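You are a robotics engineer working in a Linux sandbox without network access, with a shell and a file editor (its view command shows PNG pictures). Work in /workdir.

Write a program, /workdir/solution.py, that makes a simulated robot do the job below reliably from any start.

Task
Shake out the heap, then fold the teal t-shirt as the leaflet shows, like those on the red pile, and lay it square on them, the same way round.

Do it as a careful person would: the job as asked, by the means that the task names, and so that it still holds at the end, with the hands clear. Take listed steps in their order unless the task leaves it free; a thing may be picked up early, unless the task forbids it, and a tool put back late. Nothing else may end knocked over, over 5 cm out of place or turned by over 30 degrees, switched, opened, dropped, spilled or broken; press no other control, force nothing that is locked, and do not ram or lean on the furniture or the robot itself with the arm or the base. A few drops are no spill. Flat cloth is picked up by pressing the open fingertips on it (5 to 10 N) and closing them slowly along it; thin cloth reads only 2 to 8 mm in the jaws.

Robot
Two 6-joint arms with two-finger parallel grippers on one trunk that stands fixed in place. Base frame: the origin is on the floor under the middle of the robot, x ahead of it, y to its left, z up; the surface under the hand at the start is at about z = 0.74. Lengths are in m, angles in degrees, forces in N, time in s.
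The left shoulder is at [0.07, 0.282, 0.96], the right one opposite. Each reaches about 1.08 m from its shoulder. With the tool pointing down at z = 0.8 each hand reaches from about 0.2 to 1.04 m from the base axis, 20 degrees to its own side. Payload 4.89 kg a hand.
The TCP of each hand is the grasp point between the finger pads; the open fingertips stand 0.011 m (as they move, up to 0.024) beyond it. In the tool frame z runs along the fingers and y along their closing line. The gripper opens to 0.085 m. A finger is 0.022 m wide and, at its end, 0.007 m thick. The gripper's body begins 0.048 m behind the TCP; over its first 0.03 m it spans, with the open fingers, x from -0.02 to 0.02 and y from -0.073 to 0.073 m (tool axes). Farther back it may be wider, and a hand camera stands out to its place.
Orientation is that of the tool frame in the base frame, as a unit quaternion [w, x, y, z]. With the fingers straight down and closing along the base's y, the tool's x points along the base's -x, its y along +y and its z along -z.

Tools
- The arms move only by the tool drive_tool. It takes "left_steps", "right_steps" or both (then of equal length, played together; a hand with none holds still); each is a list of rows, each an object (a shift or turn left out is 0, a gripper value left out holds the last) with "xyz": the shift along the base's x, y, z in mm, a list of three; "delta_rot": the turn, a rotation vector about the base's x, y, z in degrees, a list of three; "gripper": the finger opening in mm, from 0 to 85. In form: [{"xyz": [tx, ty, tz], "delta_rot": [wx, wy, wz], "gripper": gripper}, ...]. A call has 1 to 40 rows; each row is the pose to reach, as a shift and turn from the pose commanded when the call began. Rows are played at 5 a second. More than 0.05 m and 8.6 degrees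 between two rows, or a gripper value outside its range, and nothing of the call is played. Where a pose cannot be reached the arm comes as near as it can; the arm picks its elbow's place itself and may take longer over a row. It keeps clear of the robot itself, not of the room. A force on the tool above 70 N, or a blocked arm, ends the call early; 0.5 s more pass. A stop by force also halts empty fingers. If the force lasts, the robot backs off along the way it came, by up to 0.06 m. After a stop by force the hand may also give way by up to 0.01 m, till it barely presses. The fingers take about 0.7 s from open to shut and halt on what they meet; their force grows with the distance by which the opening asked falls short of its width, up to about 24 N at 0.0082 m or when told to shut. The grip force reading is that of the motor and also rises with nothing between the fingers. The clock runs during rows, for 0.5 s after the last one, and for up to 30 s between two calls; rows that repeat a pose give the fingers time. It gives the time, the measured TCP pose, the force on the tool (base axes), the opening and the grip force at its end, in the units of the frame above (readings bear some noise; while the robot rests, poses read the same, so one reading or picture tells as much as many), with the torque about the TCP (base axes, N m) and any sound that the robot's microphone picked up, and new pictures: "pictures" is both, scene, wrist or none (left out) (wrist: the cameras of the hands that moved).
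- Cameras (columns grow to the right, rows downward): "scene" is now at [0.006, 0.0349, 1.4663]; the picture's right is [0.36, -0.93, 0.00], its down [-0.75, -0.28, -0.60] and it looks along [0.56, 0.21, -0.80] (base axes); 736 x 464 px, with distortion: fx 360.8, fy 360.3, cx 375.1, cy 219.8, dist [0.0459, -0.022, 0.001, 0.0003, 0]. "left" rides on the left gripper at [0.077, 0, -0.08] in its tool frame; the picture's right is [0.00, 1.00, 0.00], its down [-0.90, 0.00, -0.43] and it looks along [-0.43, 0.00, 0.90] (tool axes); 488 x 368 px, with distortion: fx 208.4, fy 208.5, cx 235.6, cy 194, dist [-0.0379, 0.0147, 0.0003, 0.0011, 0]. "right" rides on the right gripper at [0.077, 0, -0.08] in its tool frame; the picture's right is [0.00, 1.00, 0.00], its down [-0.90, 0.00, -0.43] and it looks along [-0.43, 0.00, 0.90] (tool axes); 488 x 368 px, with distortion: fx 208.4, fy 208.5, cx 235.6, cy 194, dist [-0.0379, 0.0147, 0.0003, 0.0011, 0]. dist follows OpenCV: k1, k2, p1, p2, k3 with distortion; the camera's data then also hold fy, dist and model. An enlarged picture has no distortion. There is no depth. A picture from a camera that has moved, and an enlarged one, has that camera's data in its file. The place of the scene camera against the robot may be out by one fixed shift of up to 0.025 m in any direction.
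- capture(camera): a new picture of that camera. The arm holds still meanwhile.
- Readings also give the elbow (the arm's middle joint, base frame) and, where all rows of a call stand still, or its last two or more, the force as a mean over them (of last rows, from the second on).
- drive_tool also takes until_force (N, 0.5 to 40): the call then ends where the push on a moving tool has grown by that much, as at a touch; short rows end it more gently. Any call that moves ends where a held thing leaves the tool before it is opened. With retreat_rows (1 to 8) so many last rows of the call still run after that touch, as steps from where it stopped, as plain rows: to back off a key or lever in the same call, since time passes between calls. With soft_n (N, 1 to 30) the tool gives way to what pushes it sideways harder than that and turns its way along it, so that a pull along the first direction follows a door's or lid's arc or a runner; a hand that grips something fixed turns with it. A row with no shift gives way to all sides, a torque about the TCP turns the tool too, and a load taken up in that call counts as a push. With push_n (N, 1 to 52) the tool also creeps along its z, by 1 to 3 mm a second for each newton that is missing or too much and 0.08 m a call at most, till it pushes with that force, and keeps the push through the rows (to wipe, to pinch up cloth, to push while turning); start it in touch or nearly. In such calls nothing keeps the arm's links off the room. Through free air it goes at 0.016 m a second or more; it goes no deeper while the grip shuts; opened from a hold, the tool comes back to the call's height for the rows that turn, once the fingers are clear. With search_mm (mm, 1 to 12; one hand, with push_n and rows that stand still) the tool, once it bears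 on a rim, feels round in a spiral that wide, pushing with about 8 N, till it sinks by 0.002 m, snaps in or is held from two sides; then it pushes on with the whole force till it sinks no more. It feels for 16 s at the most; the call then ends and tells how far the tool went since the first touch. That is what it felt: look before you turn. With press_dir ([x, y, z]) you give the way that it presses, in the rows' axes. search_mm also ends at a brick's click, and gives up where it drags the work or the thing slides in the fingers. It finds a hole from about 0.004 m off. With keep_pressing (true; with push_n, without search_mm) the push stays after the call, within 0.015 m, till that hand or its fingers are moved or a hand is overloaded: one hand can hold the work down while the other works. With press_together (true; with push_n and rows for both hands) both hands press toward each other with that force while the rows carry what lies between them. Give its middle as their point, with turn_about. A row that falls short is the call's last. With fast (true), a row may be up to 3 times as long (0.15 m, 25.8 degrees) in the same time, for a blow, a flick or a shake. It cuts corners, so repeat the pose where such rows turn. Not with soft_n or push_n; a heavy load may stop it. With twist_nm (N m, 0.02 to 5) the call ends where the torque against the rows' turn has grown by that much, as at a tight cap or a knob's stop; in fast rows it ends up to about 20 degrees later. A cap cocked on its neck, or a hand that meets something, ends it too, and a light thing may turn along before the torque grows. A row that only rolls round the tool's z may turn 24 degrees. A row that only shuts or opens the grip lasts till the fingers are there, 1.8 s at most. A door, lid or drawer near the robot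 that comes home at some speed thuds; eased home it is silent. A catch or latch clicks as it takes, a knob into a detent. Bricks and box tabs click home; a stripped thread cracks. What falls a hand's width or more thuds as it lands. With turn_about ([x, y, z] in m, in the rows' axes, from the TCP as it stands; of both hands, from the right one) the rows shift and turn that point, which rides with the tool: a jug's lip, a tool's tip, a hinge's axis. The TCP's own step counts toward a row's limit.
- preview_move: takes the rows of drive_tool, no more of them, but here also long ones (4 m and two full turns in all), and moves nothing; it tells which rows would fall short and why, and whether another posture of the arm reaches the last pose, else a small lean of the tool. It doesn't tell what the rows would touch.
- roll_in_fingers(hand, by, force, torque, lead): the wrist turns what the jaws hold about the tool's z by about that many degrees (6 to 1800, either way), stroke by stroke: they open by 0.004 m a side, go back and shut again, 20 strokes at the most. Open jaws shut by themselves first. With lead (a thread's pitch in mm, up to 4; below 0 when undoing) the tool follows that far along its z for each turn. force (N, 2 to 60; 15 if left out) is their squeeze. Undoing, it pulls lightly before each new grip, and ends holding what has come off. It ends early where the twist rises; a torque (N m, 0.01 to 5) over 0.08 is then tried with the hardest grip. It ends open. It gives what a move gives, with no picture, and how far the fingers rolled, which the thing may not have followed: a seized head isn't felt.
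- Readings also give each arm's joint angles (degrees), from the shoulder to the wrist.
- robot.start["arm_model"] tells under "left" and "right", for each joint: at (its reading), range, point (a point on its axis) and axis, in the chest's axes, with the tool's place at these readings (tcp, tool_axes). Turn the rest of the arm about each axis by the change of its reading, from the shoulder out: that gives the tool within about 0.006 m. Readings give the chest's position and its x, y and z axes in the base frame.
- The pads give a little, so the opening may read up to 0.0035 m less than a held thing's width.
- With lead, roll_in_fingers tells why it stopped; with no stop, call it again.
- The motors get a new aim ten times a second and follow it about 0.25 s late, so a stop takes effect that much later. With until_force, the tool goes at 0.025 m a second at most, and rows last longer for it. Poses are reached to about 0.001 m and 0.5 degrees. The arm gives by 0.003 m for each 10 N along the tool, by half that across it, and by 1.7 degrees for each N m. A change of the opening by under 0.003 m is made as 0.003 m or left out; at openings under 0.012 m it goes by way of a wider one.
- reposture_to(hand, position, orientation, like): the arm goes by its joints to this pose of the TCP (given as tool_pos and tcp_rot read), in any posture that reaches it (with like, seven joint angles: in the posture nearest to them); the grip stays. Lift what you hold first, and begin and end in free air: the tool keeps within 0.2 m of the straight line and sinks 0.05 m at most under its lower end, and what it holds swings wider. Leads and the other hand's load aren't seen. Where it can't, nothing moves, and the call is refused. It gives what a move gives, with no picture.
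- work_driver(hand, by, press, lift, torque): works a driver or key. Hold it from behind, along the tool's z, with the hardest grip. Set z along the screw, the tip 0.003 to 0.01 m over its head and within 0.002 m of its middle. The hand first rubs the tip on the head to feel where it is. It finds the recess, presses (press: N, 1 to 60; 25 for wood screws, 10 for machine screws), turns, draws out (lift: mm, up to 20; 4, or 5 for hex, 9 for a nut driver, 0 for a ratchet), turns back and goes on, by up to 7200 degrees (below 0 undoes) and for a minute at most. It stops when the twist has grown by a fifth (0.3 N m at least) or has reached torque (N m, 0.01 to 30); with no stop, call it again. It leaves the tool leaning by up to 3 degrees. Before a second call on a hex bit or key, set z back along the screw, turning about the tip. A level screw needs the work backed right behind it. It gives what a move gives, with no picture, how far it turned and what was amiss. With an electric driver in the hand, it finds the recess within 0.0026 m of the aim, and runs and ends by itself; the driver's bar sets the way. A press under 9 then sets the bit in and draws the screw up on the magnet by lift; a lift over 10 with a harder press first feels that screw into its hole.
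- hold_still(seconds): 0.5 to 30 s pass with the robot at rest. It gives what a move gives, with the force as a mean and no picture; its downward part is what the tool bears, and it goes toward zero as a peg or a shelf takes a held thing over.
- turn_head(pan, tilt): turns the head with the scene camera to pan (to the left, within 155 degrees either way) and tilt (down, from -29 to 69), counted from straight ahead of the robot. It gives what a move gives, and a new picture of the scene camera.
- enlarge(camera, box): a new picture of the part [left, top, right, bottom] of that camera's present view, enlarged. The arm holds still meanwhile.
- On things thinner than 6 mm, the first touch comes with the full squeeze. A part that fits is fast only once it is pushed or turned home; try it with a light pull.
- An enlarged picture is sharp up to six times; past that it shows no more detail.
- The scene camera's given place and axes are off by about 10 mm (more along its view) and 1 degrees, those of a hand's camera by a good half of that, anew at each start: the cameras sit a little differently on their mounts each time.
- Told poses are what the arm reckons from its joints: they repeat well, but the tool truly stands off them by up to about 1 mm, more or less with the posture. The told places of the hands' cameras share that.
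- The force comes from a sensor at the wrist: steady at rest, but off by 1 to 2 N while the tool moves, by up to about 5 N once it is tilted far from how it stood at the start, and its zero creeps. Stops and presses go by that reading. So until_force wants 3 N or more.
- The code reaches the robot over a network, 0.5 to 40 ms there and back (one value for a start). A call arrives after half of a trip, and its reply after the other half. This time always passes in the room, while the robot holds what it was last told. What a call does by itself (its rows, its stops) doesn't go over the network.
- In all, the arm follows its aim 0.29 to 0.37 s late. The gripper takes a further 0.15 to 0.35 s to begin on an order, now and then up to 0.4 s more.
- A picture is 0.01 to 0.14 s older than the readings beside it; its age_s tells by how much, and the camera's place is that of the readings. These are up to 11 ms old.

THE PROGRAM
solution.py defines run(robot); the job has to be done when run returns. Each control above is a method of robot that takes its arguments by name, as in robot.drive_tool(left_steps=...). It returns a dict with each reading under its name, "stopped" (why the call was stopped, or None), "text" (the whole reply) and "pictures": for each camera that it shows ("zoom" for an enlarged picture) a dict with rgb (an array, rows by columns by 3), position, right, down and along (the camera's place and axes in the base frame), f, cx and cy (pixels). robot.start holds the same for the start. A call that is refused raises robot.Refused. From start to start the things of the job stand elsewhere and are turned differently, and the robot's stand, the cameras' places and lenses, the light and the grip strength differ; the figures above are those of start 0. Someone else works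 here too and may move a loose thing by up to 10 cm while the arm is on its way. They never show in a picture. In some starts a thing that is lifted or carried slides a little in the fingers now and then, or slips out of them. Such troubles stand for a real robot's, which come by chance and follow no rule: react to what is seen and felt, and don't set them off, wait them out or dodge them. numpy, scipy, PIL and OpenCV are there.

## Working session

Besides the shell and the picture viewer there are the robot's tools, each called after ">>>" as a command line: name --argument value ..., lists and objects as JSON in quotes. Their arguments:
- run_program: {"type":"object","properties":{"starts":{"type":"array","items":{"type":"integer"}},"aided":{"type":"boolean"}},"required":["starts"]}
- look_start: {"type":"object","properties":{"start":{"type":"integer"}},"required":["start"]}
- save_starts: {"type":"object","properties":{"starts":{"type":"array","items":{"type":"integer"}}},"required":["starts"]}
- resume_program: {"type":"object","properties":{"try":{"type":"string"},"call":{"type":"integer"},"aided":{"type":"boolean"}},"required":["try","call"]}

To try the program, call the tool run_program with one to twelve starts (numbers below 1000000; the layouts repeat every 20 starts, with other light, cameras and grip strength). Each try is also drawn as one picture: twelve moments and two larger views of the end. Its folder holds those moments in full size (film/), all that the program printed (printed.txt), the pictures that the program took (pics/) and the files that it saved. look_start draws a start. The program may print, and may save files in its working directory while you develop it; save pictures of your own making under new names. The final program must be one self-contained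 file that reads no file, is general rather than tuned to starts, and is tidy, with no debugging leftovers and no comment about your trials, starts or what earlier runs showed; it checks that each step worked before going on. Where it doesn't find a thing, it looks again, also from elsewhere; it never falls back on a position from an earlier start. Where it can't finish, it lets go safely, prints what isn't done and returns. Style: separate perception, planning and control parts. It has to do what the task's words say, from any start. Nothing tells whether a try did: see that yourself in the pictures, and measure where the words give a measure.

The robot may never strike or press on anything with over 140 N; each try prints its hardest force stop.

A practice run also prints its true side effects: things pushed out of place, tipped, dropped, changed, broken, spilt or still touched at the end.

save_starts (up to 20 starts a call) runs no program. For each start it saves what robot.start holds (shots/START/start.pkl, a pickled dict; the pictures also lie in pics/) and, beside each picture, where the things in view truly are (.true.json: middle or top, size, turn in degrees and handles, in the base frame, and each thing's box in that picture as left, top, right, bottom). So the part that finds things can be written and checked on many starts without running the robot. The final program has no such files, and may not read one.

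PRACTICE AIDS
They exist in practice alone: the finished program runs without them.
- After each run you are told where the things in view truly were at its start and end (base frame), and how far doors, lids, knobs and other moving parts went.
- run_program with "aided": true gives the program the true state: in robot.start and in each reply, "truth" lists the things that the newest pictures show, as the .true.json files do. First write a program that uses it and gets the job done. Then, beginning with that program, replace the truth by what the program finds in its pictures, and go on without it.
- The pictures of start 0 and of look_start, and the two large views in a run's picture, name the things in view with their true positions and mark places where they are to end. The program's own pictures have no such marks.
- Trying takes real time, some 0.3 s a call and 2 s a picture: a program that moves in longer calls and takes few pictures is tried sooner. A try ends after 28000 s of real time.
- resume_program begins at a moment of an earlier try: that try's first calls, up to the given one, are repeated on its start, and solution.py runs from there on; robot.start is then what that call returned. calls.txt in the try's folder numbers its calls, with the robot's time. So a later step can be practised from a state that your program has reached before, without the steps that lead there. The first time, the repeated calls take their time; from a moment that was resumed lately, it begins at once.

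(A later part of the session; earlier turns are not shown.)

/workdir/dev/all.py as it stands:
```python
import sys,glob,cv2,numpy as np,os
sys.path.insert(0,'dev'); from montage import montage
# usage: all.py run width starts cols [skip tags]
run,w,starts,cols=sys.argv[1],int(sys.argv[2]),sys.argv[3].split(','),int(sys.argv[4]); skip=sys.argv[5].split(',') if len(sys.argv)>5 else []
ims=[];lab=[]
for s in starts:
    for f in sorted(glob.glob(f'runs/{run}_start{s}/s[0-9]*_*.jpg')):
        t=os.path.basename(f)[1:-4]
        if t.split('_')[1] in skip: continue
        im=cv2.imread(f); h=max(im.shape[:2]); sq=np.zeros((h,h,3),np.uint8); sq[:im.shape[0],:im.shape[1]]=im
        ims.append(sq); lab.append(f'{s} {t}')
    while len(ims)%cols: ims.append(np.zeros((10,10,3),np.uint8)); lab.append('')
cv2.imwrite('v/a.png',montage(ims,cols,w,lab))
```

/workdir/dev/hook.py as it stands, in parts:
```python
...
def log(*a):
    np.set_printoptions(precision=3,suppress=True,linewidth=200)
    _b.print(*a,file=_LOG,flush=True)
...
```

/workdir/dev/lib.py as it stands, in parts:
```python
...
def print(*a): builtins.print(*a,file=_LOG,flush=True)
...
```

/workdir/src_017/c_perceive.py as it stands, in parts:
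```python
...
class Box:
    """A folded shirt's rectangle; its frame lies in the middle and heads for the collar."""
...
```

>>> run_program --starts '[60,62,64,67,69,71,75,78,63,70,89,82]' --aided true

```text
start 60: the program ran to its end; ended at 381 s after 229 calls; force stops 0; side effects: none; picture: runs/019_start60/film.png
truly, at the start (base frame, m): teal t-shirt middle [0.455, 0.301, 0.772], its own corners (two of the hem, then the upper outer ends) [[0.534, 0.305, 0.741], [0.462, 0.296, 0.741], [0.406, 0.399, 0.741], [0.51, 0.224, 0.741]], the middle of its top edge [0.371, 0.323, 0.745], 20% lying open; t-shirt leaflet middle [0.818, -0.356, 0.873], turned -94.0 degrees; folded red t-shirt middle [0.479, -0.232, 0.771], turned -60.0 degrees; folded red t-shirt middle [0.485, -0.228, 0.75], turned -63.0 degrees
truly, at the end (base frame, m): teal t-shirt middle [0.442, 0.171, 0.747], its own corners (two of the hem, then the upper outer ends) [[0.636, 0.028, 0.742], [0.618, 0.34, 0.758], [0.355, 0.404, 0.751], [0.365, -0.065, 0.745]], the middle of its top edge [0.384, 0.165, 0.78], 71% lying open

start 62: the program ran to its end; ended at 386 s after 235 calls; force stops 0; side effects: shirt is still touched; picture: runs/019_start62/film.png
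truly, at the start (base frame, m): teal t-shirt middle [0.411, 0.269, 0.772], its own corners (two of the hem, then the upper outer ends) [[0.332, 0.265, 0.741], [0.404, 0.274, 0.741], [0.46, 0.171, 0.741], [0.356, 0.346, 0.741]], the middle of its top edge [0.495, 0.247, 0.745], 20% lying open; t-shirt leaflet middle [0.726, -0.397, 0.873], turned -93.0 degrees; folded red t-shirt middle [0.378, -0.339, 0.771], turned -79.0 degrees; folded red t-shirt middle [0.388, -0.327, 0.75], turned -82.0 degrees
truly, at the end (base frame, m): teal t-shirt middle [0.446, 0.076, 0.747], its own corners (two of the hem, then the upper outer ends) [[0.613, 0.256, 0.741], [0.654, -0.052, 0.742], [0.346, -0.16, 0.747], [0.366, 0.255, 0.755]], the middle of its top edge [0.408, 0.054, 0.746], 71% lying open; t-shirt leaflet middle [0.726, -0.397, 0.873], turned -93.0 degrees; folded red t-shirt middle [0.389, -0.327, 0.75], turned -82.0 degrees; folded red t-shirt middle [0.378, -0.339, 0.771], turned -79.0 degrees

start 64: the program ran to its end; ended at 380 s after 216 calls; force stops 0; side effects: shirt is still touched; picture: runs/019_start64/film.png
truly, at the start (base frame, m): teal t-shirt middle [0.461, 0.319, 0.772], its own corners (two of the hem, then the upper outer ends) [[0.382, 0.315, 0.741], [0.454, 0.324, 0.741], [0.51, 0.221, 0.741], [0.406, 0.396, 0.741]], the middle of its top edge [0.545, 0.297, 0.745], 20% lying open; t-shirt leaflet middle [0.812, -0.312, 0.873], turned -87.0 degrees; folded red t-shirt middle [0.452, -0.239, 0.771], turned -59.0 degrees; folded red t-shirt middle [0.457, -0.234, 0.75], turned -62.0 degrees
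truly, at the end (base frame, m): teal t-shirt middle [0.502, 0.292, 0.756], its own corners (two of the hem, then the upper outer ends) [[0.491, 0.097, 0.741], [0.496, 0.174, 0.753], [0.445, 0.495, 0.755], [0.483, 0.172, 0.741]], the middle of its top edge [0.408, 0.394, 0.742], 39% lying open; folded red t-shirt middle [0.457, -0.234, 0.75], turned -62.0 degrees; folded red t-shirt middle [0.451, -0.241, 0.771], turned -59.0 degrees

start 67: the program ran to its end; ended at 381 s after 237 calls; force stops 0; side effects: none; picture: runs/019_start67/film.png
truly, at the start (base frame, m): teal t-shirt middle [0.505, 0.151, 0.772], its own corners (two of the hem, then the upper outer ends) [[0.584, 0.155, 0.741], [0.512, 0.146, 0.741], [0.456, 0.249, 0.741], [0.56, 0.074, 0.741]], the middle of its top edge [0.421, 0.173, 0.745], 20% lying open; folded red t-shirt middle [0.479, -0.402, 0.771], turned -113.0 degrees; folded red t-shirt middle [0.488, -0.397, 0.75], turned -116.0 degrees; t-shirt leaflet middle [0.761, -0.515, 0.873], turned -93.0 degrees
truly, at the end (base frame, m): teal t-shirt middle [0.403, -0.043, 0.753], its own corners (two of the hem, then the upper outer ends) [[0.331, 0.007, 0.753], [0.304, -0.083, 0.747], [0.348, -0.062, 0.744], [0.38, 0.01, 0.753]], the middle of its top edge [0.288, -0.013, 0.742], 30% lying open; folded red t-shirt middle [0.479, -0.402, 0.771], turned -113.0 degrees; folded red t-shirt middle [0.488, -0.397, 0.75], turned -116.0 degrees

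start 69: the program ran to its end; ended at 380 s after 222 calls; force stops 0; side effects: none; picture: runs/019_start69/film.png
truly, at the start (base frame, m): teal t-shirt middle [0.455, 0.201, 0.772], its own corners (two of the hem, then the upper outer ends) [[0.534, 0.205, 0.741], [0.462, 0.196, 0.741], [0.406, 0.299, 0.741], [0.51, 0.124, 0.741]], the middle of its top edge [0.371, 0.223, 0.745], 20% lying open; folded red t-shirt middle [0.43, -0.471, 0.771], turned -117.0 degrees; t-shirt leaflet middle [0.756, -0.419, 0.873], turned -74.0 degrees; folded red t-shirt middle [0.439, -0.467, 0.75], turned -120.0 degrees
truly, at the end (base frame, m): teal t-shirt middle [0.563, 0.02, 0.753], its own corners (two of the hem, then the upper outer ends) [[0.472, 0.069, 0.747], [0.502, -0.029, 0.749], [0.536, -0.05, 0.749], [0.524, 0.006, 0.748]], the middle of its top edge [0.444, 0.025, 0.742], 29% lying open; folded red t-shirt middle [0.43, -0.471, 0.771], turned -117.0 degrees; folded red t-shirt middle [0.439, -0.467, 0.75], turned -120.0 degrees; t-shirt leaflet middle [0.756, -0.419, 0.873], turned -74.0 degrees

start 71: the program ran to its end; ended at 381 s after 235 calls; force stops 0; side effects: shirt is still touched; picture: runs/019_start71/film.png
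truly, at the start (base frame, m): teal t-shirt middle [0.411, 0.319, 0.772], its own corners (two of the hem, then the upper outer ends) [[0.332, 0.315, 0.741], [0.404, 0.324, 0.741], [0.46, 0.221, 0.741], [0.356, 0.396, 0.741]], the middle of its top edge [0.495, 0.297, 0.745], 20% lying open; t-shirt leaflet middle [0.731, -0.302, 0.873], turned -81.0 degrees; folded red t-shirt middle [0.409, -0.237, 0.771], turned -108.0 degrees; folded red t-shirt middle [0.419, -0.235, 0.75], turned -110.0 degrees
truly, at the end (base frame, m): teal t-shirt middle [0.506, 0.156, 1.04], its own corners (two of the hem, then the upper outer ends) [[0.511, 0.299, 1.237], [0.52, 0.027, 1.235], [0.466, 0.009, 0.914], [0.539, 0.356, 0.912]], the middle of its top edge [0.501, 0.138, 0.846], 11% lying open

start 75: the program ran to its end; ended at 382 s after 233 calls; force stops 0; side effects: shirt is still touched; picture: runs/019_start75/film.png
truly, at the start (base frame, m): teal t-shirt middle [0.405, 0.301, 0.772], its own corners (two of the hem, then the upper outer ends) [[0.484, 0.305, 0.741], [0.412, 0.296, 0.741], [0.356, 0.399, 0.741], [0.46, 0.224, 0.741]], the middle of its top edge [0.321, 0.323, 0.745], 20% lying open; t-shirt leaflet middle [0.749, -0.272, 0.873], turned -88.0 degrees; folded red t-shirt middle [0.411, -0.362, 0.771], turned -99.0 degrees; folded red t-shirt middle [0.421, -0.365, 0.75], turned -102.0 degrees
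truly, at the end (base frame, m): teal t-shirt middle [0.455, 0.19, 0.756], its own corners (two of the hem, then the upper outer ends) [[0.514, 0.139, 0.746], [0.463, 0.175, 0.763], [0.466, 0.19, 0.743], [0.582, 0.147, 0.743]], the middle of its top edge [0.41, 0.334, 0.742], 25% lying open; t-shirt leaflet middle [0.749, -0.273, 0.873], turned -88.0 degrees

start 78: the program ran to its end; ended at 381 s after 235 calls; force stops 0; side effects: none; picture: runs/019_start78/film.png
truly, at the start (base frame, m): teal t-shirt middle [0.405, 0.251, 0.772], its own corners (two of the hem, then the upper outer ends) [[0.484, 0.255, 0.741], [0.412, 0.246, 0.741], [0.356, 0.349, 0.741], [0.46, 0.174, 0.741]], the middle of its top edge [0.321, 0.273, 0.745], 20% lying open; folded red t-shirt middle [0.365, -0.373, 0.771], turned -106.0 degrees; folded red t-shirt middle [0.374, -0.372, 0.75], turned -109.0 degrees; t-shirt leaflet middle [0.783, -0.376, 0.873], turned -89.0 degrees
truly, at the end (base frame, m): teal t-shirt middle [0.422, 0.091, 0.746], its own corners (two of the hem, then the upper outer ends) [[0.519, 0.134, 0.747], [0.329, 0.334, 0.742], [0.597, 0.211, 0.752], [0.365, -0.169, 0.749]], the middle of its top edge [0.533, -0.03, 0.746], 61% lying open; folded red t-shirt middle [0.374, -0.372, 0.75], turned -109.0 degrees; folded red t-shirt middle [0.365, -0.373, 0.771], turned -106.0 degrees

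start 63: the program ran to its end; ended at 155 s after 99 calls; force stops 0; side effects: none; picture: runs/019_start63/film.png
truly, at the start (base frame, m): teal t-shirt middle [0.46, 0.047, 0.742], its own corners (two of the hem, then the upper outer ends) [[0.23, -0.121, 0.742], [0.227, 0.212, 0.742], [0.573, 0.3, 0.743], [0.577, -0.205, 0.743]], the middle of its top edge [0.663, 0.048, 0.742], 100% lying open; t-shirt leaflet middle [0.771, -0.389, 0.873], turned -95.0 degrees; folded red t-shirt middle [0.354, -0.37, 0.771], turned -94.0 degrees; folded red t-shirt middle [0.364, -0.371, 0.75], turned -96.0 degrees
truly, at the end (base frame, m): teal t-shirt middle [0.335, -0.362, 0.794], its own corners (two of the hem, then the upper outer ends) [[0.436, -0.324, 0.793], [0.436, -0.419, 0.786], [0.325, -0.305, 0.791], [0.34, -0.369, 0.79]], the middle of its top edge [0.449, -0.378, 0.792], 28% lying open

start 70: the program ran to its end; ended at 200 s after 113 calls; force stops 0; side effects: none; picture: runs/019_start70/film.png
truly, at the start (base frame, m): teal t-shirt middle [0.459, 0.037, 0.742], its own corners (two of the hem, then the upper outer ends) [[0.228, -0.13, 0.742], [0.227, 0.203, 0.742], [0.573, 0.29, 0.743], [0.575, -0.215, 0.743]], the middle of its top edge [0.662, 0.038, 0.742], 100% lying open; t-shirt leaflet middle [0.768, -0.398, 0.873], turned -89.0 degrees; folded red t-shirt middle [0.364, -0.341, 0.771], turned -95.0 degrees; folded red t-shirt middle [0.374, -0.343, 0.75], turned -98.0 degrees
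truly, at the end (base frame, m): teal t-shirt middle [0.348, -0.335, 0.793], its own corners (two of the hem, then the upper outer ends) [[0.439, -0.314, 0.791], [0.442, -0.393, 0.79], [0.378, -0.293, 0.793], [0.363, -0.387, 0.795]], the middle of its top edge [0.453, -0.352, 0.783], 28% lying open

start 89: the program ran to its end; ended at 383 s after 226 calls; force stops 0; side effects: shirt is still touched; picture: runs/019_start89/film.png
truly, at the start (base frame, m): teal t-shirt middle [0.455, 0.201, 0.772], its own corners (two of the hem, then the upper outer ends) [[0.534, 0.206, 0.741], [0.462, 0.197, 0.741], [0.405, 0.299, 0.741], [0.51, 0.124, 0.741]], the middle of its top edge [0.371, 0.223, 0.745], 20% lying open; t-shirt leaflet middle [0.756, -0.418, 0.873], turned -74.0 degrees; folded red t-shirt middle [0.431, -0.47, 0.771], turned -117.0 degrees; folded red t-shirt middle [0.439, -0.467, 0.75], turned -120.0 degrees
truly, at the end (base frame, m): teal t-shirt middle [0.409, 0.101, 0.749], its own corners (two of the hem, then the upper outer ends) [[0.378, -0.164, 0.742], [0.558, 0.017, 0.75], [0.419, 0.273, 0.761], [0.526, 0.063, 0.746]], the middle of its top edge [0.392, 0.275, 0.742], 54% lying open; folded red t-shirt middle [0.439, -0.467, 0.75], turned -120.0 degrees; folded red t-shirt middle [0.431, -0.47, 0.771], turned -117.0 degrees

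start 82: the program ran to its end; ended at 383 s after 241 calls; force stops 0; side effects: shirt is still touched; picture: runs/019_start82/film.png
truly, at the start (base frame, m): teal t-shirt middle [0.411, 0.269, 0.772], its own corners (two of the hem, then the upper outer ends) [[0.332, 0.265, 0.741], [0.404, 0.274, 0.741], [0.46, 0.171, 0.741], [0.356, 0.346, 0.741]], the middle of its top edge [0.495, 0.247, 0.745], 20% lying open; t-shirt leaflet middle [0.726, -0.397, 0.873], turned -93.0 degrees; folded red t-shirt middle [0.378, -0.339, 0.771], turned -79.0 degrees; folded red t-shirt middle [0.388, -0.327, 0.75], turned -82.0 degrees
truly, at the end (base frame, m): teal t-shirt middle [0.412, 0.325, 0.755], its own corners (two of the hem, then the upper outer ends) [[0.45, 0.174, 0.742], [0.378, 0.127, 0.757], [0.42, 0.422, 0.783], [0.469, 0.419, 0.748]], the middle of its top edge [0.473, 0.367, 0.748], 27% lying open; t-shirt leaflet middle [0.726, -0.397, 0.873], turned -93.0 degrees
```

```bash
cd /workdir; cat > dev/flow.py <<'E'
import sys,re
run=sys.argv[1]
for s in sys.argv[2].split(','):
    t=0; out=[]
    for l in open(f'runs/{run}_start{s}/log.txt'):
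        l=l.rstrip('\n'); m=re.search(r' t=([\d.]+) ',l)
        if m: t=float(m[1])
        if l.startswith('> ') and l[2:].split()[0] in('find_two_ends','lay_by_corners','lay_by_hem','fold_side','draw_right','fold_hem','stroke_hem','swing_round','scoop_up','inspect','let_go'): out.append('%s@%d'%({'find_two_ends':'ENDS','lay_by_corners':'corn','lay_by_hem':'HEM'}.get(l[2:].split()[0],l[2:].split()[0]),t))
        m=re.search(r'fit (\[.*?\]) misfit (\S+) tucked (\[.*?\])',l)
        if m and float(m[2])<0.04: out.append('(%s %.0f%s)'%(m[1].replace(' ',''),float(m[2])*1000,'' if m[3]=='[]' else ' T'+m[3].replace(' ','')))
        if l.startswith('!! step'): out.append('<<'+l[8:60]+'>>')
        if 'leant' in l: out.append('LEANT')
        if l.startswith('  Box(') or l.startswith('   Box('): out.append('(pk %.3fx%.3f %s)'%(*[float(x) for x in re.findall(r'(?:length|width)=np.float64\(([^)]*)\)',l)],l[l.index('beyond'):]))
        if 'Traceback' in l: out.append('CRASH')
    print(s,' '.join(out),'end@%d'%t); print()
E
python dev/flow.py 019 60,67,69,89,75,78,62,82,64,71,63,70
```

```text
60 ENDS@11 corn@57 HEM@75 ([] 28 T[1]) corn@112 corn@137 HEM@154 <<the shirt was not in the fingers after a pinch>> let_go@170 <<the shirt was not in the fingers after a pinch>> let_go@188 corn@203 HEM@220 <<the shirt was not in the fingers after a pinch>> let_go@233 corn@245 corn@269 <<the shirt was not in the fingers after shaking>> let_go@279 ENDS@290 corn@336 corn@363 end@381

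67 ENDS@13 corn@56 HEM@73 <<the shirt was not in the fingers after a pinch>> let_go@112 corn@124 HEM@141 HEM@172 <<the shirt was not in the fingers after a pinch>> let_go@184 HEM@190 ([] 18 T[1,-1]) HEM@221 ([] 13 T[1,-1]) HEM@247 ([] 12 T[1,-1]) HEM@276 ([] 12 T[1,-1]) fold_side@302 ([1] 13 T[-1]) fold_side@322 draw_right@322 ([1] 14 T[-1]) fold_side@331 ([1,-1] 12) fold_hem@348 stroke_hem@369 (pk 0.240x0.194 beyond 0.008 crease 0.022 True) stroke_hem@375 end@381

69 ENDS@13 <<the shirt was not in the fingers after a pinch>> let_go@46 ENDS@50 corn@102 corn@127 HEM@143 <<the shirt was not in the fingers after a pinch>> let_go@160 ENDS@165 corn@215 HEM@232 ([] 11 T[1,-1]) HEM@259 ([] 12 T[1,-1]) fold_side@290 ([1] 15 T[-1]) fold_side@309 draw_right@309 ([1] 15 T[-1]) fold_side@318 ([1,-1] 13) fold_hem@337 stroke_hem@360 (pk 0.231x0.186 beyond 0.006 crease 0.000 True) swing_round@367 (pk 0.236x0.186 beyond 0.006 crease 0.000 True) end@380

89 ENDS@11 corn@54 HEM@70 ([] 11) fold_side@97 ([1] 14) fold_side@119 ([1,-1] 12) fold_hem@141 stroke_hem@158 (pk 0.242x0.198 beyond 0.003 crease 0.000 True) swing_round@165 (pk 0.248x0.197 beyond 0.005 crease 0.000 True) (pk 0.247x0.197 beyond 0.005 crease 0.000 True) scoop_up@184 inspect@237 <<the shirt did not lie square on the pile>> let_go@237 ENDS@240 <<no end of the shirt was in reach>> let_go@264 ENDS@268 <<the shirt was not in the fingers after a grip on the>> let_go@278 HEM@283 ENDS@309 corn@354 HEM@371 end@382

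75 ENDS@10 corn@51 HEM@67 ([] 12) fold_side@97 ([1] 14) fold_side@116 draw_right@116 ([1] 13) fold_side@126 ([1,-1] 10) fold_hem@144 stroke_hem@159 (pk 0.246x0.187 beyond 0.004 crease 0.012 True) swing_round@166 (pk 0.249x0.186 beyond 0.004 crease 0.022 True) stroke_hem@176 (pk 0.248x0.187 beyond 0.004 crease 0.002 True) (pk 0.248x0.187 beyond 0.004 crease 0.002 True) scoop_up@192 <<the shirt was not in the fingers after scooping>> let_go@204 (pk 0.250x0.185 beyond 0.005 crease 0.025 True) stroke_hem@211 (pk 0.246x0.187 beyond 0.004 crease 0.000 True) swing_round@218 (pk 0.249x0.187 beyond 0.005 crease 0.023 True) scoop_up@227 <<the shirt was not in the fingers after scooping>> let_go@241 (pk 0.249x0.186 beyond 0.004 crease 0.021 True) scoop_up@247 <<the shirt was not in the fingers after scooping>> let_go@259 (pk 0.249x0.186 beyond 0.004 crease 0.030 True) scoop_up@265 <<the shirt was not in the fingers after scooping>> let_go@279 (pk 0.249x0.186 beyond 0.004 crease 0.032 True) ENDS@285 corn@331 HEM@348 <<a hand did not get where it had to go>> let_go@364 ENDS@376 end@382

78 ENDS@11 corn@53 HEM@69 ([] 12 T[-1]) fold_side@101 ([1] 11 T[-1]) fold_side@122 draw_right@122 ([1] 11 T[-1]) fold_side@131 ([1,-1] 18) fold_hem@152 stroke_hem@165 (pk 0.236x0.178 beyond 0.005 crease 0.000 True) swing_round@171 (pk 0.242x0.178 beyond 0.007 crease 0.000 True) (pk 0.242x0.179 beyond 0.007 crease 0.000 True) scoop_up@189 inspect@242 <<the shirt did not lie square on the pile>> let_go@242 ENDS@243 <<no end of the shirt was in reach>> let_go@267 <<a hand did not get where it had to go>> let_go@274 ENDS@277 <<the shirt was not in the fingers after a pinch>> let_go@324 corn@339 corn@365 end@380

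62 ENDS@13 corn@59 corn@82 HEM@98 ([] 16 T[-1]) fold_side@127 ([1] 14 T[-1]) fold_side@148 draw_right@148 ([1] 15) fold_side@156 ([1,-1] 11) fold_hem@178 stroke_hem@197 (pk 0.234x0.187 beyond 0.005 crease 0.004 True) swing_round@203 (pk 0.240x0.189 beyond 0.005 crease 0.005 True) (pk 0.240x0.189 beyond 0.005 crease 0.006 True) scoop_up@220 inspect@267 <<the shirt did not lie square on the pile>> let_go@267 ENDS@270 <<no end of the shirt was in reach>> let_go@291 ENDS@296 <<the shirt was not in the fingers after a grip on the>> let_go@304 ENDS@308 corn@360 HEM@376 end@386

82 ENDS@12 corn@56 corn@78 HEM@96 <<the shirt was not in the fingers after a pinch>> let_go@107 <<the shirt was not in the fingers after a pinch>> let_go@125 corn@140 HEM@156 ([] 15 T[-1]) fold_side@181 ([1] 12 T[-1]) fold_side@202 draw_right@202 ([1] 12) fold_side@210 ([1,-1] 10) fold_hem@232 stroke_hem@248 (pk 0.244x0.186 beyond 0.004 crease 0.000 True) swing_round@255 (pk 0.247x0.187 beyond 0.004 crease 0.020 True) stroke_hem@264 (pk 0.244x0.188 beyond 0.006 crease 0.000 True) (pk 0.244x0.188 beyond 0.006 crease 0.000 True) scoop_up@278 inspect@332 <<the shirt did not lie square on the pile>> let_go@332 ENDS@335 <<a hand did not get where it had to go>> let_go@357 ENDS@361 <<the shirt was not in the fingers after a grip on the>> let_go@372 ENDS@376 end@383

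64 ENDS@12 <<the shirt was not in the fingers after a pinch>> let_go@46 ENDS@51 <<the shirt was not in the fingers after a pinch>> let_go@85 corn@101 corn@128 HEM@146 ([] 10) fold_side@179 ([1] 13) fold_side@202 draw_right@202 ([1] 12) fold_side@213 ([1,-1] 12) fold_hem@236 stroke_hem@252 (pk 0.244x0.188 beyond 0.005 crease 0.000 True) swing_round@259 (pk 0.246x0.188 beyond 0.006 crease 0.000 True) (pk 0.247x0.187 beyond 0.006 crease 0.000 True) scoop_up@278 <<the shirt was not in the fingers after scooping>> let_go@296 (pk 0.247x0.187 beyond 0.004 crease 0.000 True) scoop_up@302 <<the shirt was not in the fingers after scooping>> let_go@315 (pk 0.247x0.187 beyond 0.005 crease 0.001 True) scoop_up@321 <<the shirt was not in the fingers after scooping>> let_go@334 (pk 0.247x0.186 beyond 0.005 crease 0.016 True) ENDS@340 end@380

71 ENDS@13 <<the shirt was not in the fingers after a pinch>> let_go@45 corn@56 corn@85 HEM@103 corn@140 HEM@157 ([] 30 T[-1]) HEM@185 ([] 24 T[-1]) HEM@214 <<the shirt was not in the fingers after a pinch>> let_go@226 ([] 22 T[-1]) HEM@232 ([] 28 T[1,-1]) HEM@263 <<the shirt was not in the fingers after a pinch>> let_go@275 ([] 26 T[1,-1]) corn@291 HEM@308 HEM@338 ([] 37 T[1,-1]) HEM@367 end@380

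63 ([] 6) fold_side@12 ([-1] 9) fold_side@30 ([-1,1] 11) fold_hem@48 stroke_hem@67 (pk 0.219x0.187 beyond 0.004 crease 0.000 True) swing_round@73 (pk 0.243x0.185 beyond 0.004 crease 0.003 True) swing_round@87 (pk 0.246x0.180 beyond 0.007 crease 0.002 True) (pk 0.246x0.180 beyond 0.007 crease 0.002 True) scoop_up@102 inspect@154 end@154

70 ([] 6) fold_side@11 ([-1] 6) fold_side@32 ([-1,1] 6) fold_hem@53 stroke_hem@65 (pk 0.227x0.183 beyond 0.003 crease 0.000 True) swing_round@72 (pk 0.238x0.184 beyond 0.004 crease 0.000 True) (pk 0.238x0.184 beyond 0.004 crease 0.000 True) scoop_up@92 inspect@199 end@199
```

```bash
cd /workdir; python dev/all.py 019 160 60,67,69,89 12 pile,held
```

```text
(no output)
```

View /workdir/v/a.png

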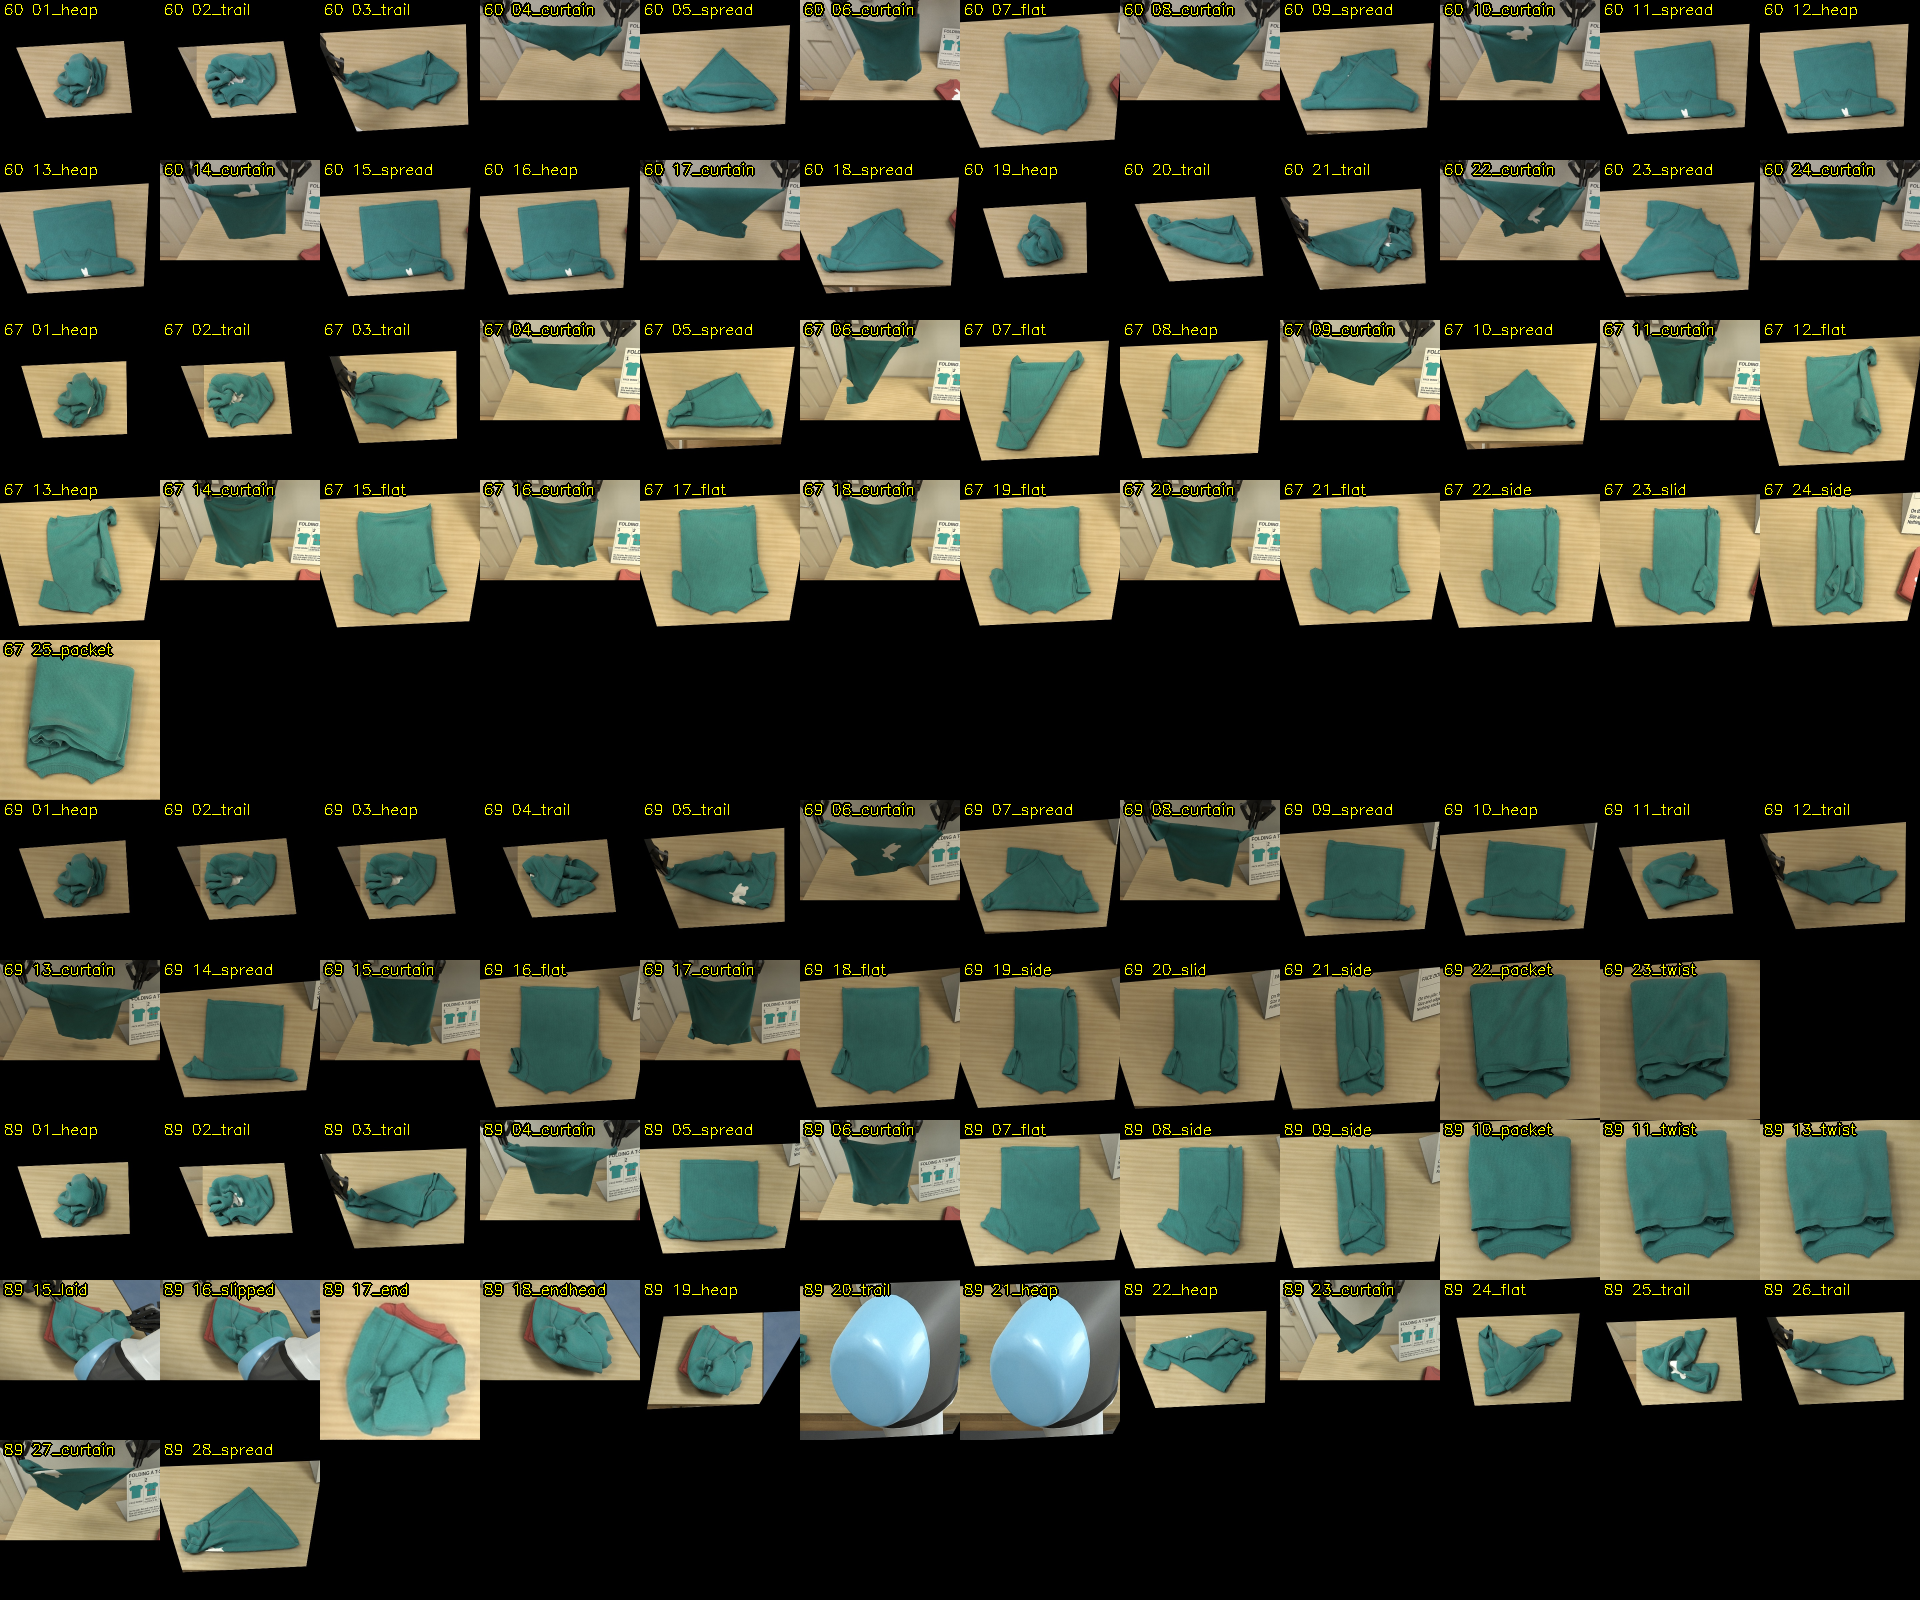

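```bash
cd /workdir; for s in 60 67 69 64 71 82; do echo "== $s"; grep -B9 '!! step the shirt was not in the fingers after a pinch' runs/019_start$s/log.txt | grep -v TRUE | grep -E 'drive|^--' | sed 's/ r=[0-9]*//' | cut -c1-190 | awk '/^--/{print;next}{print}' | grep -v 'o[0-9][0-9]\.[0-9] g0\.[0-9].*o[0-9][0-9]\.[0-9] g0\.[0-9]' | head -24; done
```

```text
== 60
  #102 drive t=164.3 l[0.578, 0.348, 0.766] F[-1.8, -0.1, 7.2] o0.0 g33.0 r[0.62, 0.072, 0.766] F[-1.1, 0.9, 9.0] o3.5 g11.2
  #103 drive t=165.4 l[0.578, 0.348, 0.844] F[-0.5, 0.1, 0.7] o0.0 g32.6
  #104 drive t=166.9 l[0.556, 0.345, 0.843] F[0.3, -0.2, 0.2] o49.5 g0.1
  #105 drive t=168.2 l[0.556, 0.345, 0.779] F[-1.0, -0.1, 0.5] o49.5 g0.2
  #106 drive t=170.2 l[0.556, 0.345, 0.772] F[-0.5, -1.0, 0.1] o0.0 g35.2
--
  #114 drive t=182.6 l[0.359, 0.378, 0.77] F[-1.4, -1.0, 7.0] o3.1 g43.6 r[0.622, 0.05, 0.766] F[-1.1, -1.0, 7.3] o0.0 g32.3
  #115 drive t=183.7 r[0.621, 0.049, 0.843] F[-0.1, 0.1, 0.1] o0.0 g32.4
  #116 drive t=185.2 r[0.613, 0.033, 0.844] F[0.4, 0.1, 0.3] o49.9 g0.1
  #117 drive t=186.5 r[0.613, 0.033, 0.78] F[0.4, 0.4, 0.2] o49.9 g0.0
  #118 drive t=188.6 r[0.612, 0.033, 0.77] F[0.0, 0.0, 0.6] o0.0 g36.0
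--
  #141 drive t=227.7 l[0.597, 0.312, 0.766] F[1.1, 0.0, 7.4] o0.0 g35.3 r[0.626, 0.033, 0.766] F[-0.8, -0.8, 8.7] o3.5 g43.9
  #142 drive t=228.8 l[0.596, 0.312, 0.844] F[-0.7, 0.4, -0.7] o0.0 g35.6
  #143 drive t=230.3 l[0.575, 0.309, 0.844] F[-0.3, -0.2, 0.6] o49.9 g0.1
  #144 drive t=231.6 l[0.575, 0.309, 0.779] F[-1.2, 0.2, 0.3] o49.9 g0.1
  #145 drive t=233.5 l[0.575, 0.309, 0.773] F[-0.1, 0.4, 0.5] o0.0 g31.4
== 67
  #72 drive t=106.8 l[0.46, 0.238, 0.766] F[-0.4, -0.2, 4.3] o0.0 g21.8 r[0.812, -0.068, 0.768] F[-1.8, -0.2, 7.8] o2.8 g26.8
  #73 drive t=107.9 l[0.46, 0.238, 0.844] F[1.0, -0.3, 0.4] o0.0 g21.8
  #74 drive t=109.4 l[0.471, 0.221, 0.844] F[-0.2, -0.3, 0.1] o49.9 g0.1
  #75 drive t=110.7 l[0.471, 0.222, 0.779] F[0.1, -0.5, 0.0] o49.9 g0.1
  #76 drive t=112.6 l[0.472, 0.222, 0.773] F[0.5, -0.3, 0.7] o0.0 g22.0
--
  #116 drive t=178.6 l[0.803, 0.14, 0.766] F[-1.1, 0.1, 7.7] o2.5 g26.2 r[0.85, -0.1, 0.765] F[-2.3, -1.2, 11.5] o0.0 g19.8
  #117 drive t=179.7 r[0.85, -0.1, 0.838] F[-0.5, -0.4, -0.4] o0.0 g19.1
  #118 drive t=181.3 r[0.857, -0.082, 0.844] F[-0.5, -0.5, -0.8] o50.5 g0.0
  #119 drive t=182.6 r[0.858, -0.083, 0.779] F[-0.3, 0.1, -0.1] o50.5 g0.1
  #120 drive t=184.4 r[0.858, -0.083, 0.772] F[-0.5, 0.4, 0.6] o0.0 g14.3
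== 69
  #30 drive t=36.6 l[0.571, 0.208, 0.844] F[0.4, 0.1, 0.5] o36.0 g0.1
  #31 drive t=37.8 l[0.57, 0.208, 0.775] F[-0.2, 0.1, 0.4] o36.0 g0.0
  #32 drive t=40.2 l[0.571, 0.208, 0.766] F[-2.3, 0.4, 8.6] o0.0 g19.0
  #33 drive t=41.3 l[0.57, 0.208, 0.843] F[-0.2, 0.1, -0.6] o0.0 g19.1
  #34 drive t=42.7 l[0.559, 0.224, 0.844] F[-0.2, -0.3, 0.1] o50.8 g0.1
  #35 drive t=43.9 l[0.56, 0.224, 0.779] F[-0.3, 0.3, 0.7] o50.8 g0.1
  #36 drive t=46.0 l[0.559, 0.224, 0.773] F[-0.3, -0.1, 0.6] o0.0 g18.4
--
  #94 drive t=153.6 l[0.621, 0.166, 0.766] F[-1.6, 0.8, 7.8] o4.9 g7.4 r[0.592, -0.113, 0.766] F[-1.9, -1.1, 7.5] o0.0 g19.5
  #95 drive t=154.6 r[0.591, -0.114, 0.843] F[-0.3, -0.8, -0.2] o0.0 g20.0
  #96 drive t=156.1 r[0.568, -0.11, 0.844] F[0.0, -0.3, 0.1] o50.4 g0.1
  #97 drive t=157.3 r[0.569, -0.111, 0.779] F[0.1, -0.3, 0.3] o50.4 g0.1
  #98 drive t=160.3 r[0.569, -0.111, 0.766] F[-1.8, -1.0, 7.8] o0.0 g19.7
== 64
  #30 drive t=36.9 l[0.362, 0.278, 0.844] F[0.0, 0.1, 0.5] o36.3 g0.0
  #31 drive t=38.2 l[0.362, 0.278, 0.774] F[0.3, 0.2, 0.5] o36.3 g0.1
  #32 drive t=40.5 l[0.361, 0.278, 0.766] F[0.0, 0.3, 3.4] o0.0 g20.6
  #33 drive t=41.6 l[0.362, 0.278, 0.843] F[0.3, 0.1, -0.6] o0.0 g20.3
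  #34 drive t=43.1 l[0.369, 0.296, 0.844] F[0.2, -0.8, 0.6] o50.5 g0.0
  #35 drive t=44.4 l[0.369, 0.295, 0.779] F[0.4, 0.0, 0.6] o50.5 g0.0
  #36 drive t=46.5 l[0.37, 0.295, 0.773] F[-0.1, -0.3, -0.2] o0.0 g19.7
--
  #54 drive t=75.6 l[0.551, 0.144, 0.844] F[0.7, 0.4, 0.0] o36.3 g0.0
  #55 drive t=76.9 l[0.552, 0.144, 0.774] F[-0.3, 0.0, 0.4] o36.3 g0.0
  #56 drive t=79.3 l[0.552, 0.144, 0.766] F[-1.9, 0.6, 8.3] o0.0 g18.2
  #57 drive t=80.4 l[0.55, 0.144, 0.843] F[0.3, 0.1, 0.0] o0.0 g18.3
  #58 drive t=82.0 l[0.543, 0.161, 0.844] F[0.1, -0.4, 0.0] o50.5 g0.0
  #59 drive t=83.3 l[0.543, 0.162, 0.779] F[0.2, -0.3, 0.2] o50.5 g0.0
  #60 drive t=85.6 l[0.543, 0.162, 0.773] F[-0.2, -0.3, 0.5] o0.0 g18.8
== 71
  #30 drive t=36.6 l[0.31, 0.266, 0.845] F[0.5, -0.2, -0.1] o35.9 g0.0
  #31 drive t=37.9 l[0.309, 0.268, 0.773] F[0.7, -0.1, 0.5] o35.9 g0.1
  #32 drive t=39.9 l[0.31, 0.268, 0.766] F[-2.0, 0.8, 11.9] o0.0 g26.5
  #33 drive t=40.9 l[0.309, 0.268, 0.845] F[0.4, 0.0, -0.4] o0.0 g26.4
  #34 drive t=42.4 l[0.32, 0.283, 0.844] F[0.2, -0.2, -0.2] o50.3 g0.0
  #35 drive t=43.6 l[0.319, 0.283, 0.779] F[0.4, 0.2, 0.6] o50.3 g0.1
  #36 drive t=45.6 l[0.32, 0.283, 0.774] F[0.4, 0.2, 0.0] o0.0 g25.2
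--
  #140 drive t=220.8 l[0.346, 0.287, 0.767] F[1.5, 0.3, 6.3] o2.7 g34.2 r[0.283, 0.087, 0.766] F[-1.7, -2.1, 9.1] o0.0 g26.1
  #141 drive t=221.8 r[0.282, 0.087, 0.842] F[-0.9, -0.1, -1.4] o0.0 g26.4
  #142 drive t=223.3 r[0.276, 0.104, 0.844] F[-0.3, -0.9, -0.1] o50.3 g0.0
  #143 drive t=224.5 r[0.276, 0.104, 0.779] F[-0.4, -0.1, 0.7] o50.3 g0.1
  #144 drive t=226.6 r[0.276, 0.104, 0.772] F[-0.1, -0.4, 0.3] o0.0 g26.5
--
  #169 drive t=270.0 l[0.315, 0.194, 0.766] F[0.8, -0.4, 3.7] o0.0 g25.5 r[0.382, -0.013, 0.769] F[0.2, 1.1, 7.0] o4.7 g22.5
  #170 drive t=271.0 l[0.315, 0.194, 0.844] F[0.3, 0.1, -0.7] o0.0 g25.4
  #171 drive t=272.5 l[0.334, 0.194, 0.844] F[0.3, 0.0, -0.1] o49.9 g0.0
  #172 drive t=273.7 l[0.334, 0.194, 0.779] F[0.9, -0.5, 0.0] o49.9 g0.0
  #173 drive t=275.7 l[0.334, 0.194, 0.772] F[1.0, -0.5, -0.2] o0.0 g27.0
== 82
  #70 drive t=102.0 l[0.584, 0.217, 0.766] F[0.0, -0.1, 7.8] o2.3 g35.2 r[0.606, -0.062, 0.766] F[-1.5, -0.8, 8.5] o0.0 g28.2
  #71 drive t=103.1 r[0.605, -0.062, 0.842] F[-0.3, 0.2, -0.2] o0.0 g28.4
  #72 drive t=104.7 r[0.584, -0.063, 0.844] F[0.4, 0.1, 0.1] o50.5 g0.2
  #73 drive t=105.9 r[0.583, -0.063, 0.779] F[0.1, 0.1, 0.3] o50.5 g0.0
  #74 drive t=107.8 r[0.583, -0.063, 0.773] F[-0.2, -0.1, -0.1] o0.0 g28.1
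--
  #82 drive t=119.3 l[0.372, 0.29, 0.768] F[-0.3, -1.0, 10.1] o4.3 g34.8 r[0.6, -0.024, 0.766] F[-1.0, -0.4, 6.7] o0.0 g28.3
  #83 drive t=120.4 r[0.599, -0.024, 0.842] F[-0.1, 0.2, -0.4] o0.0 g28.1
  #84 drive t=121.9 r[0.583, -0.034, 0.844] F[0.5, -0.2, -0.2] o49.5 g0.0
  #85 drive t=123.2 r[0.584, -0.033, 0.78] F[0.3, 0.2, 0.1] o49.5 g0.0
  #86 drive t=125.3 r[0.583, -0.033, 0.771] F[0.2, 0.3, 0.0] o0.0 g26.9
```

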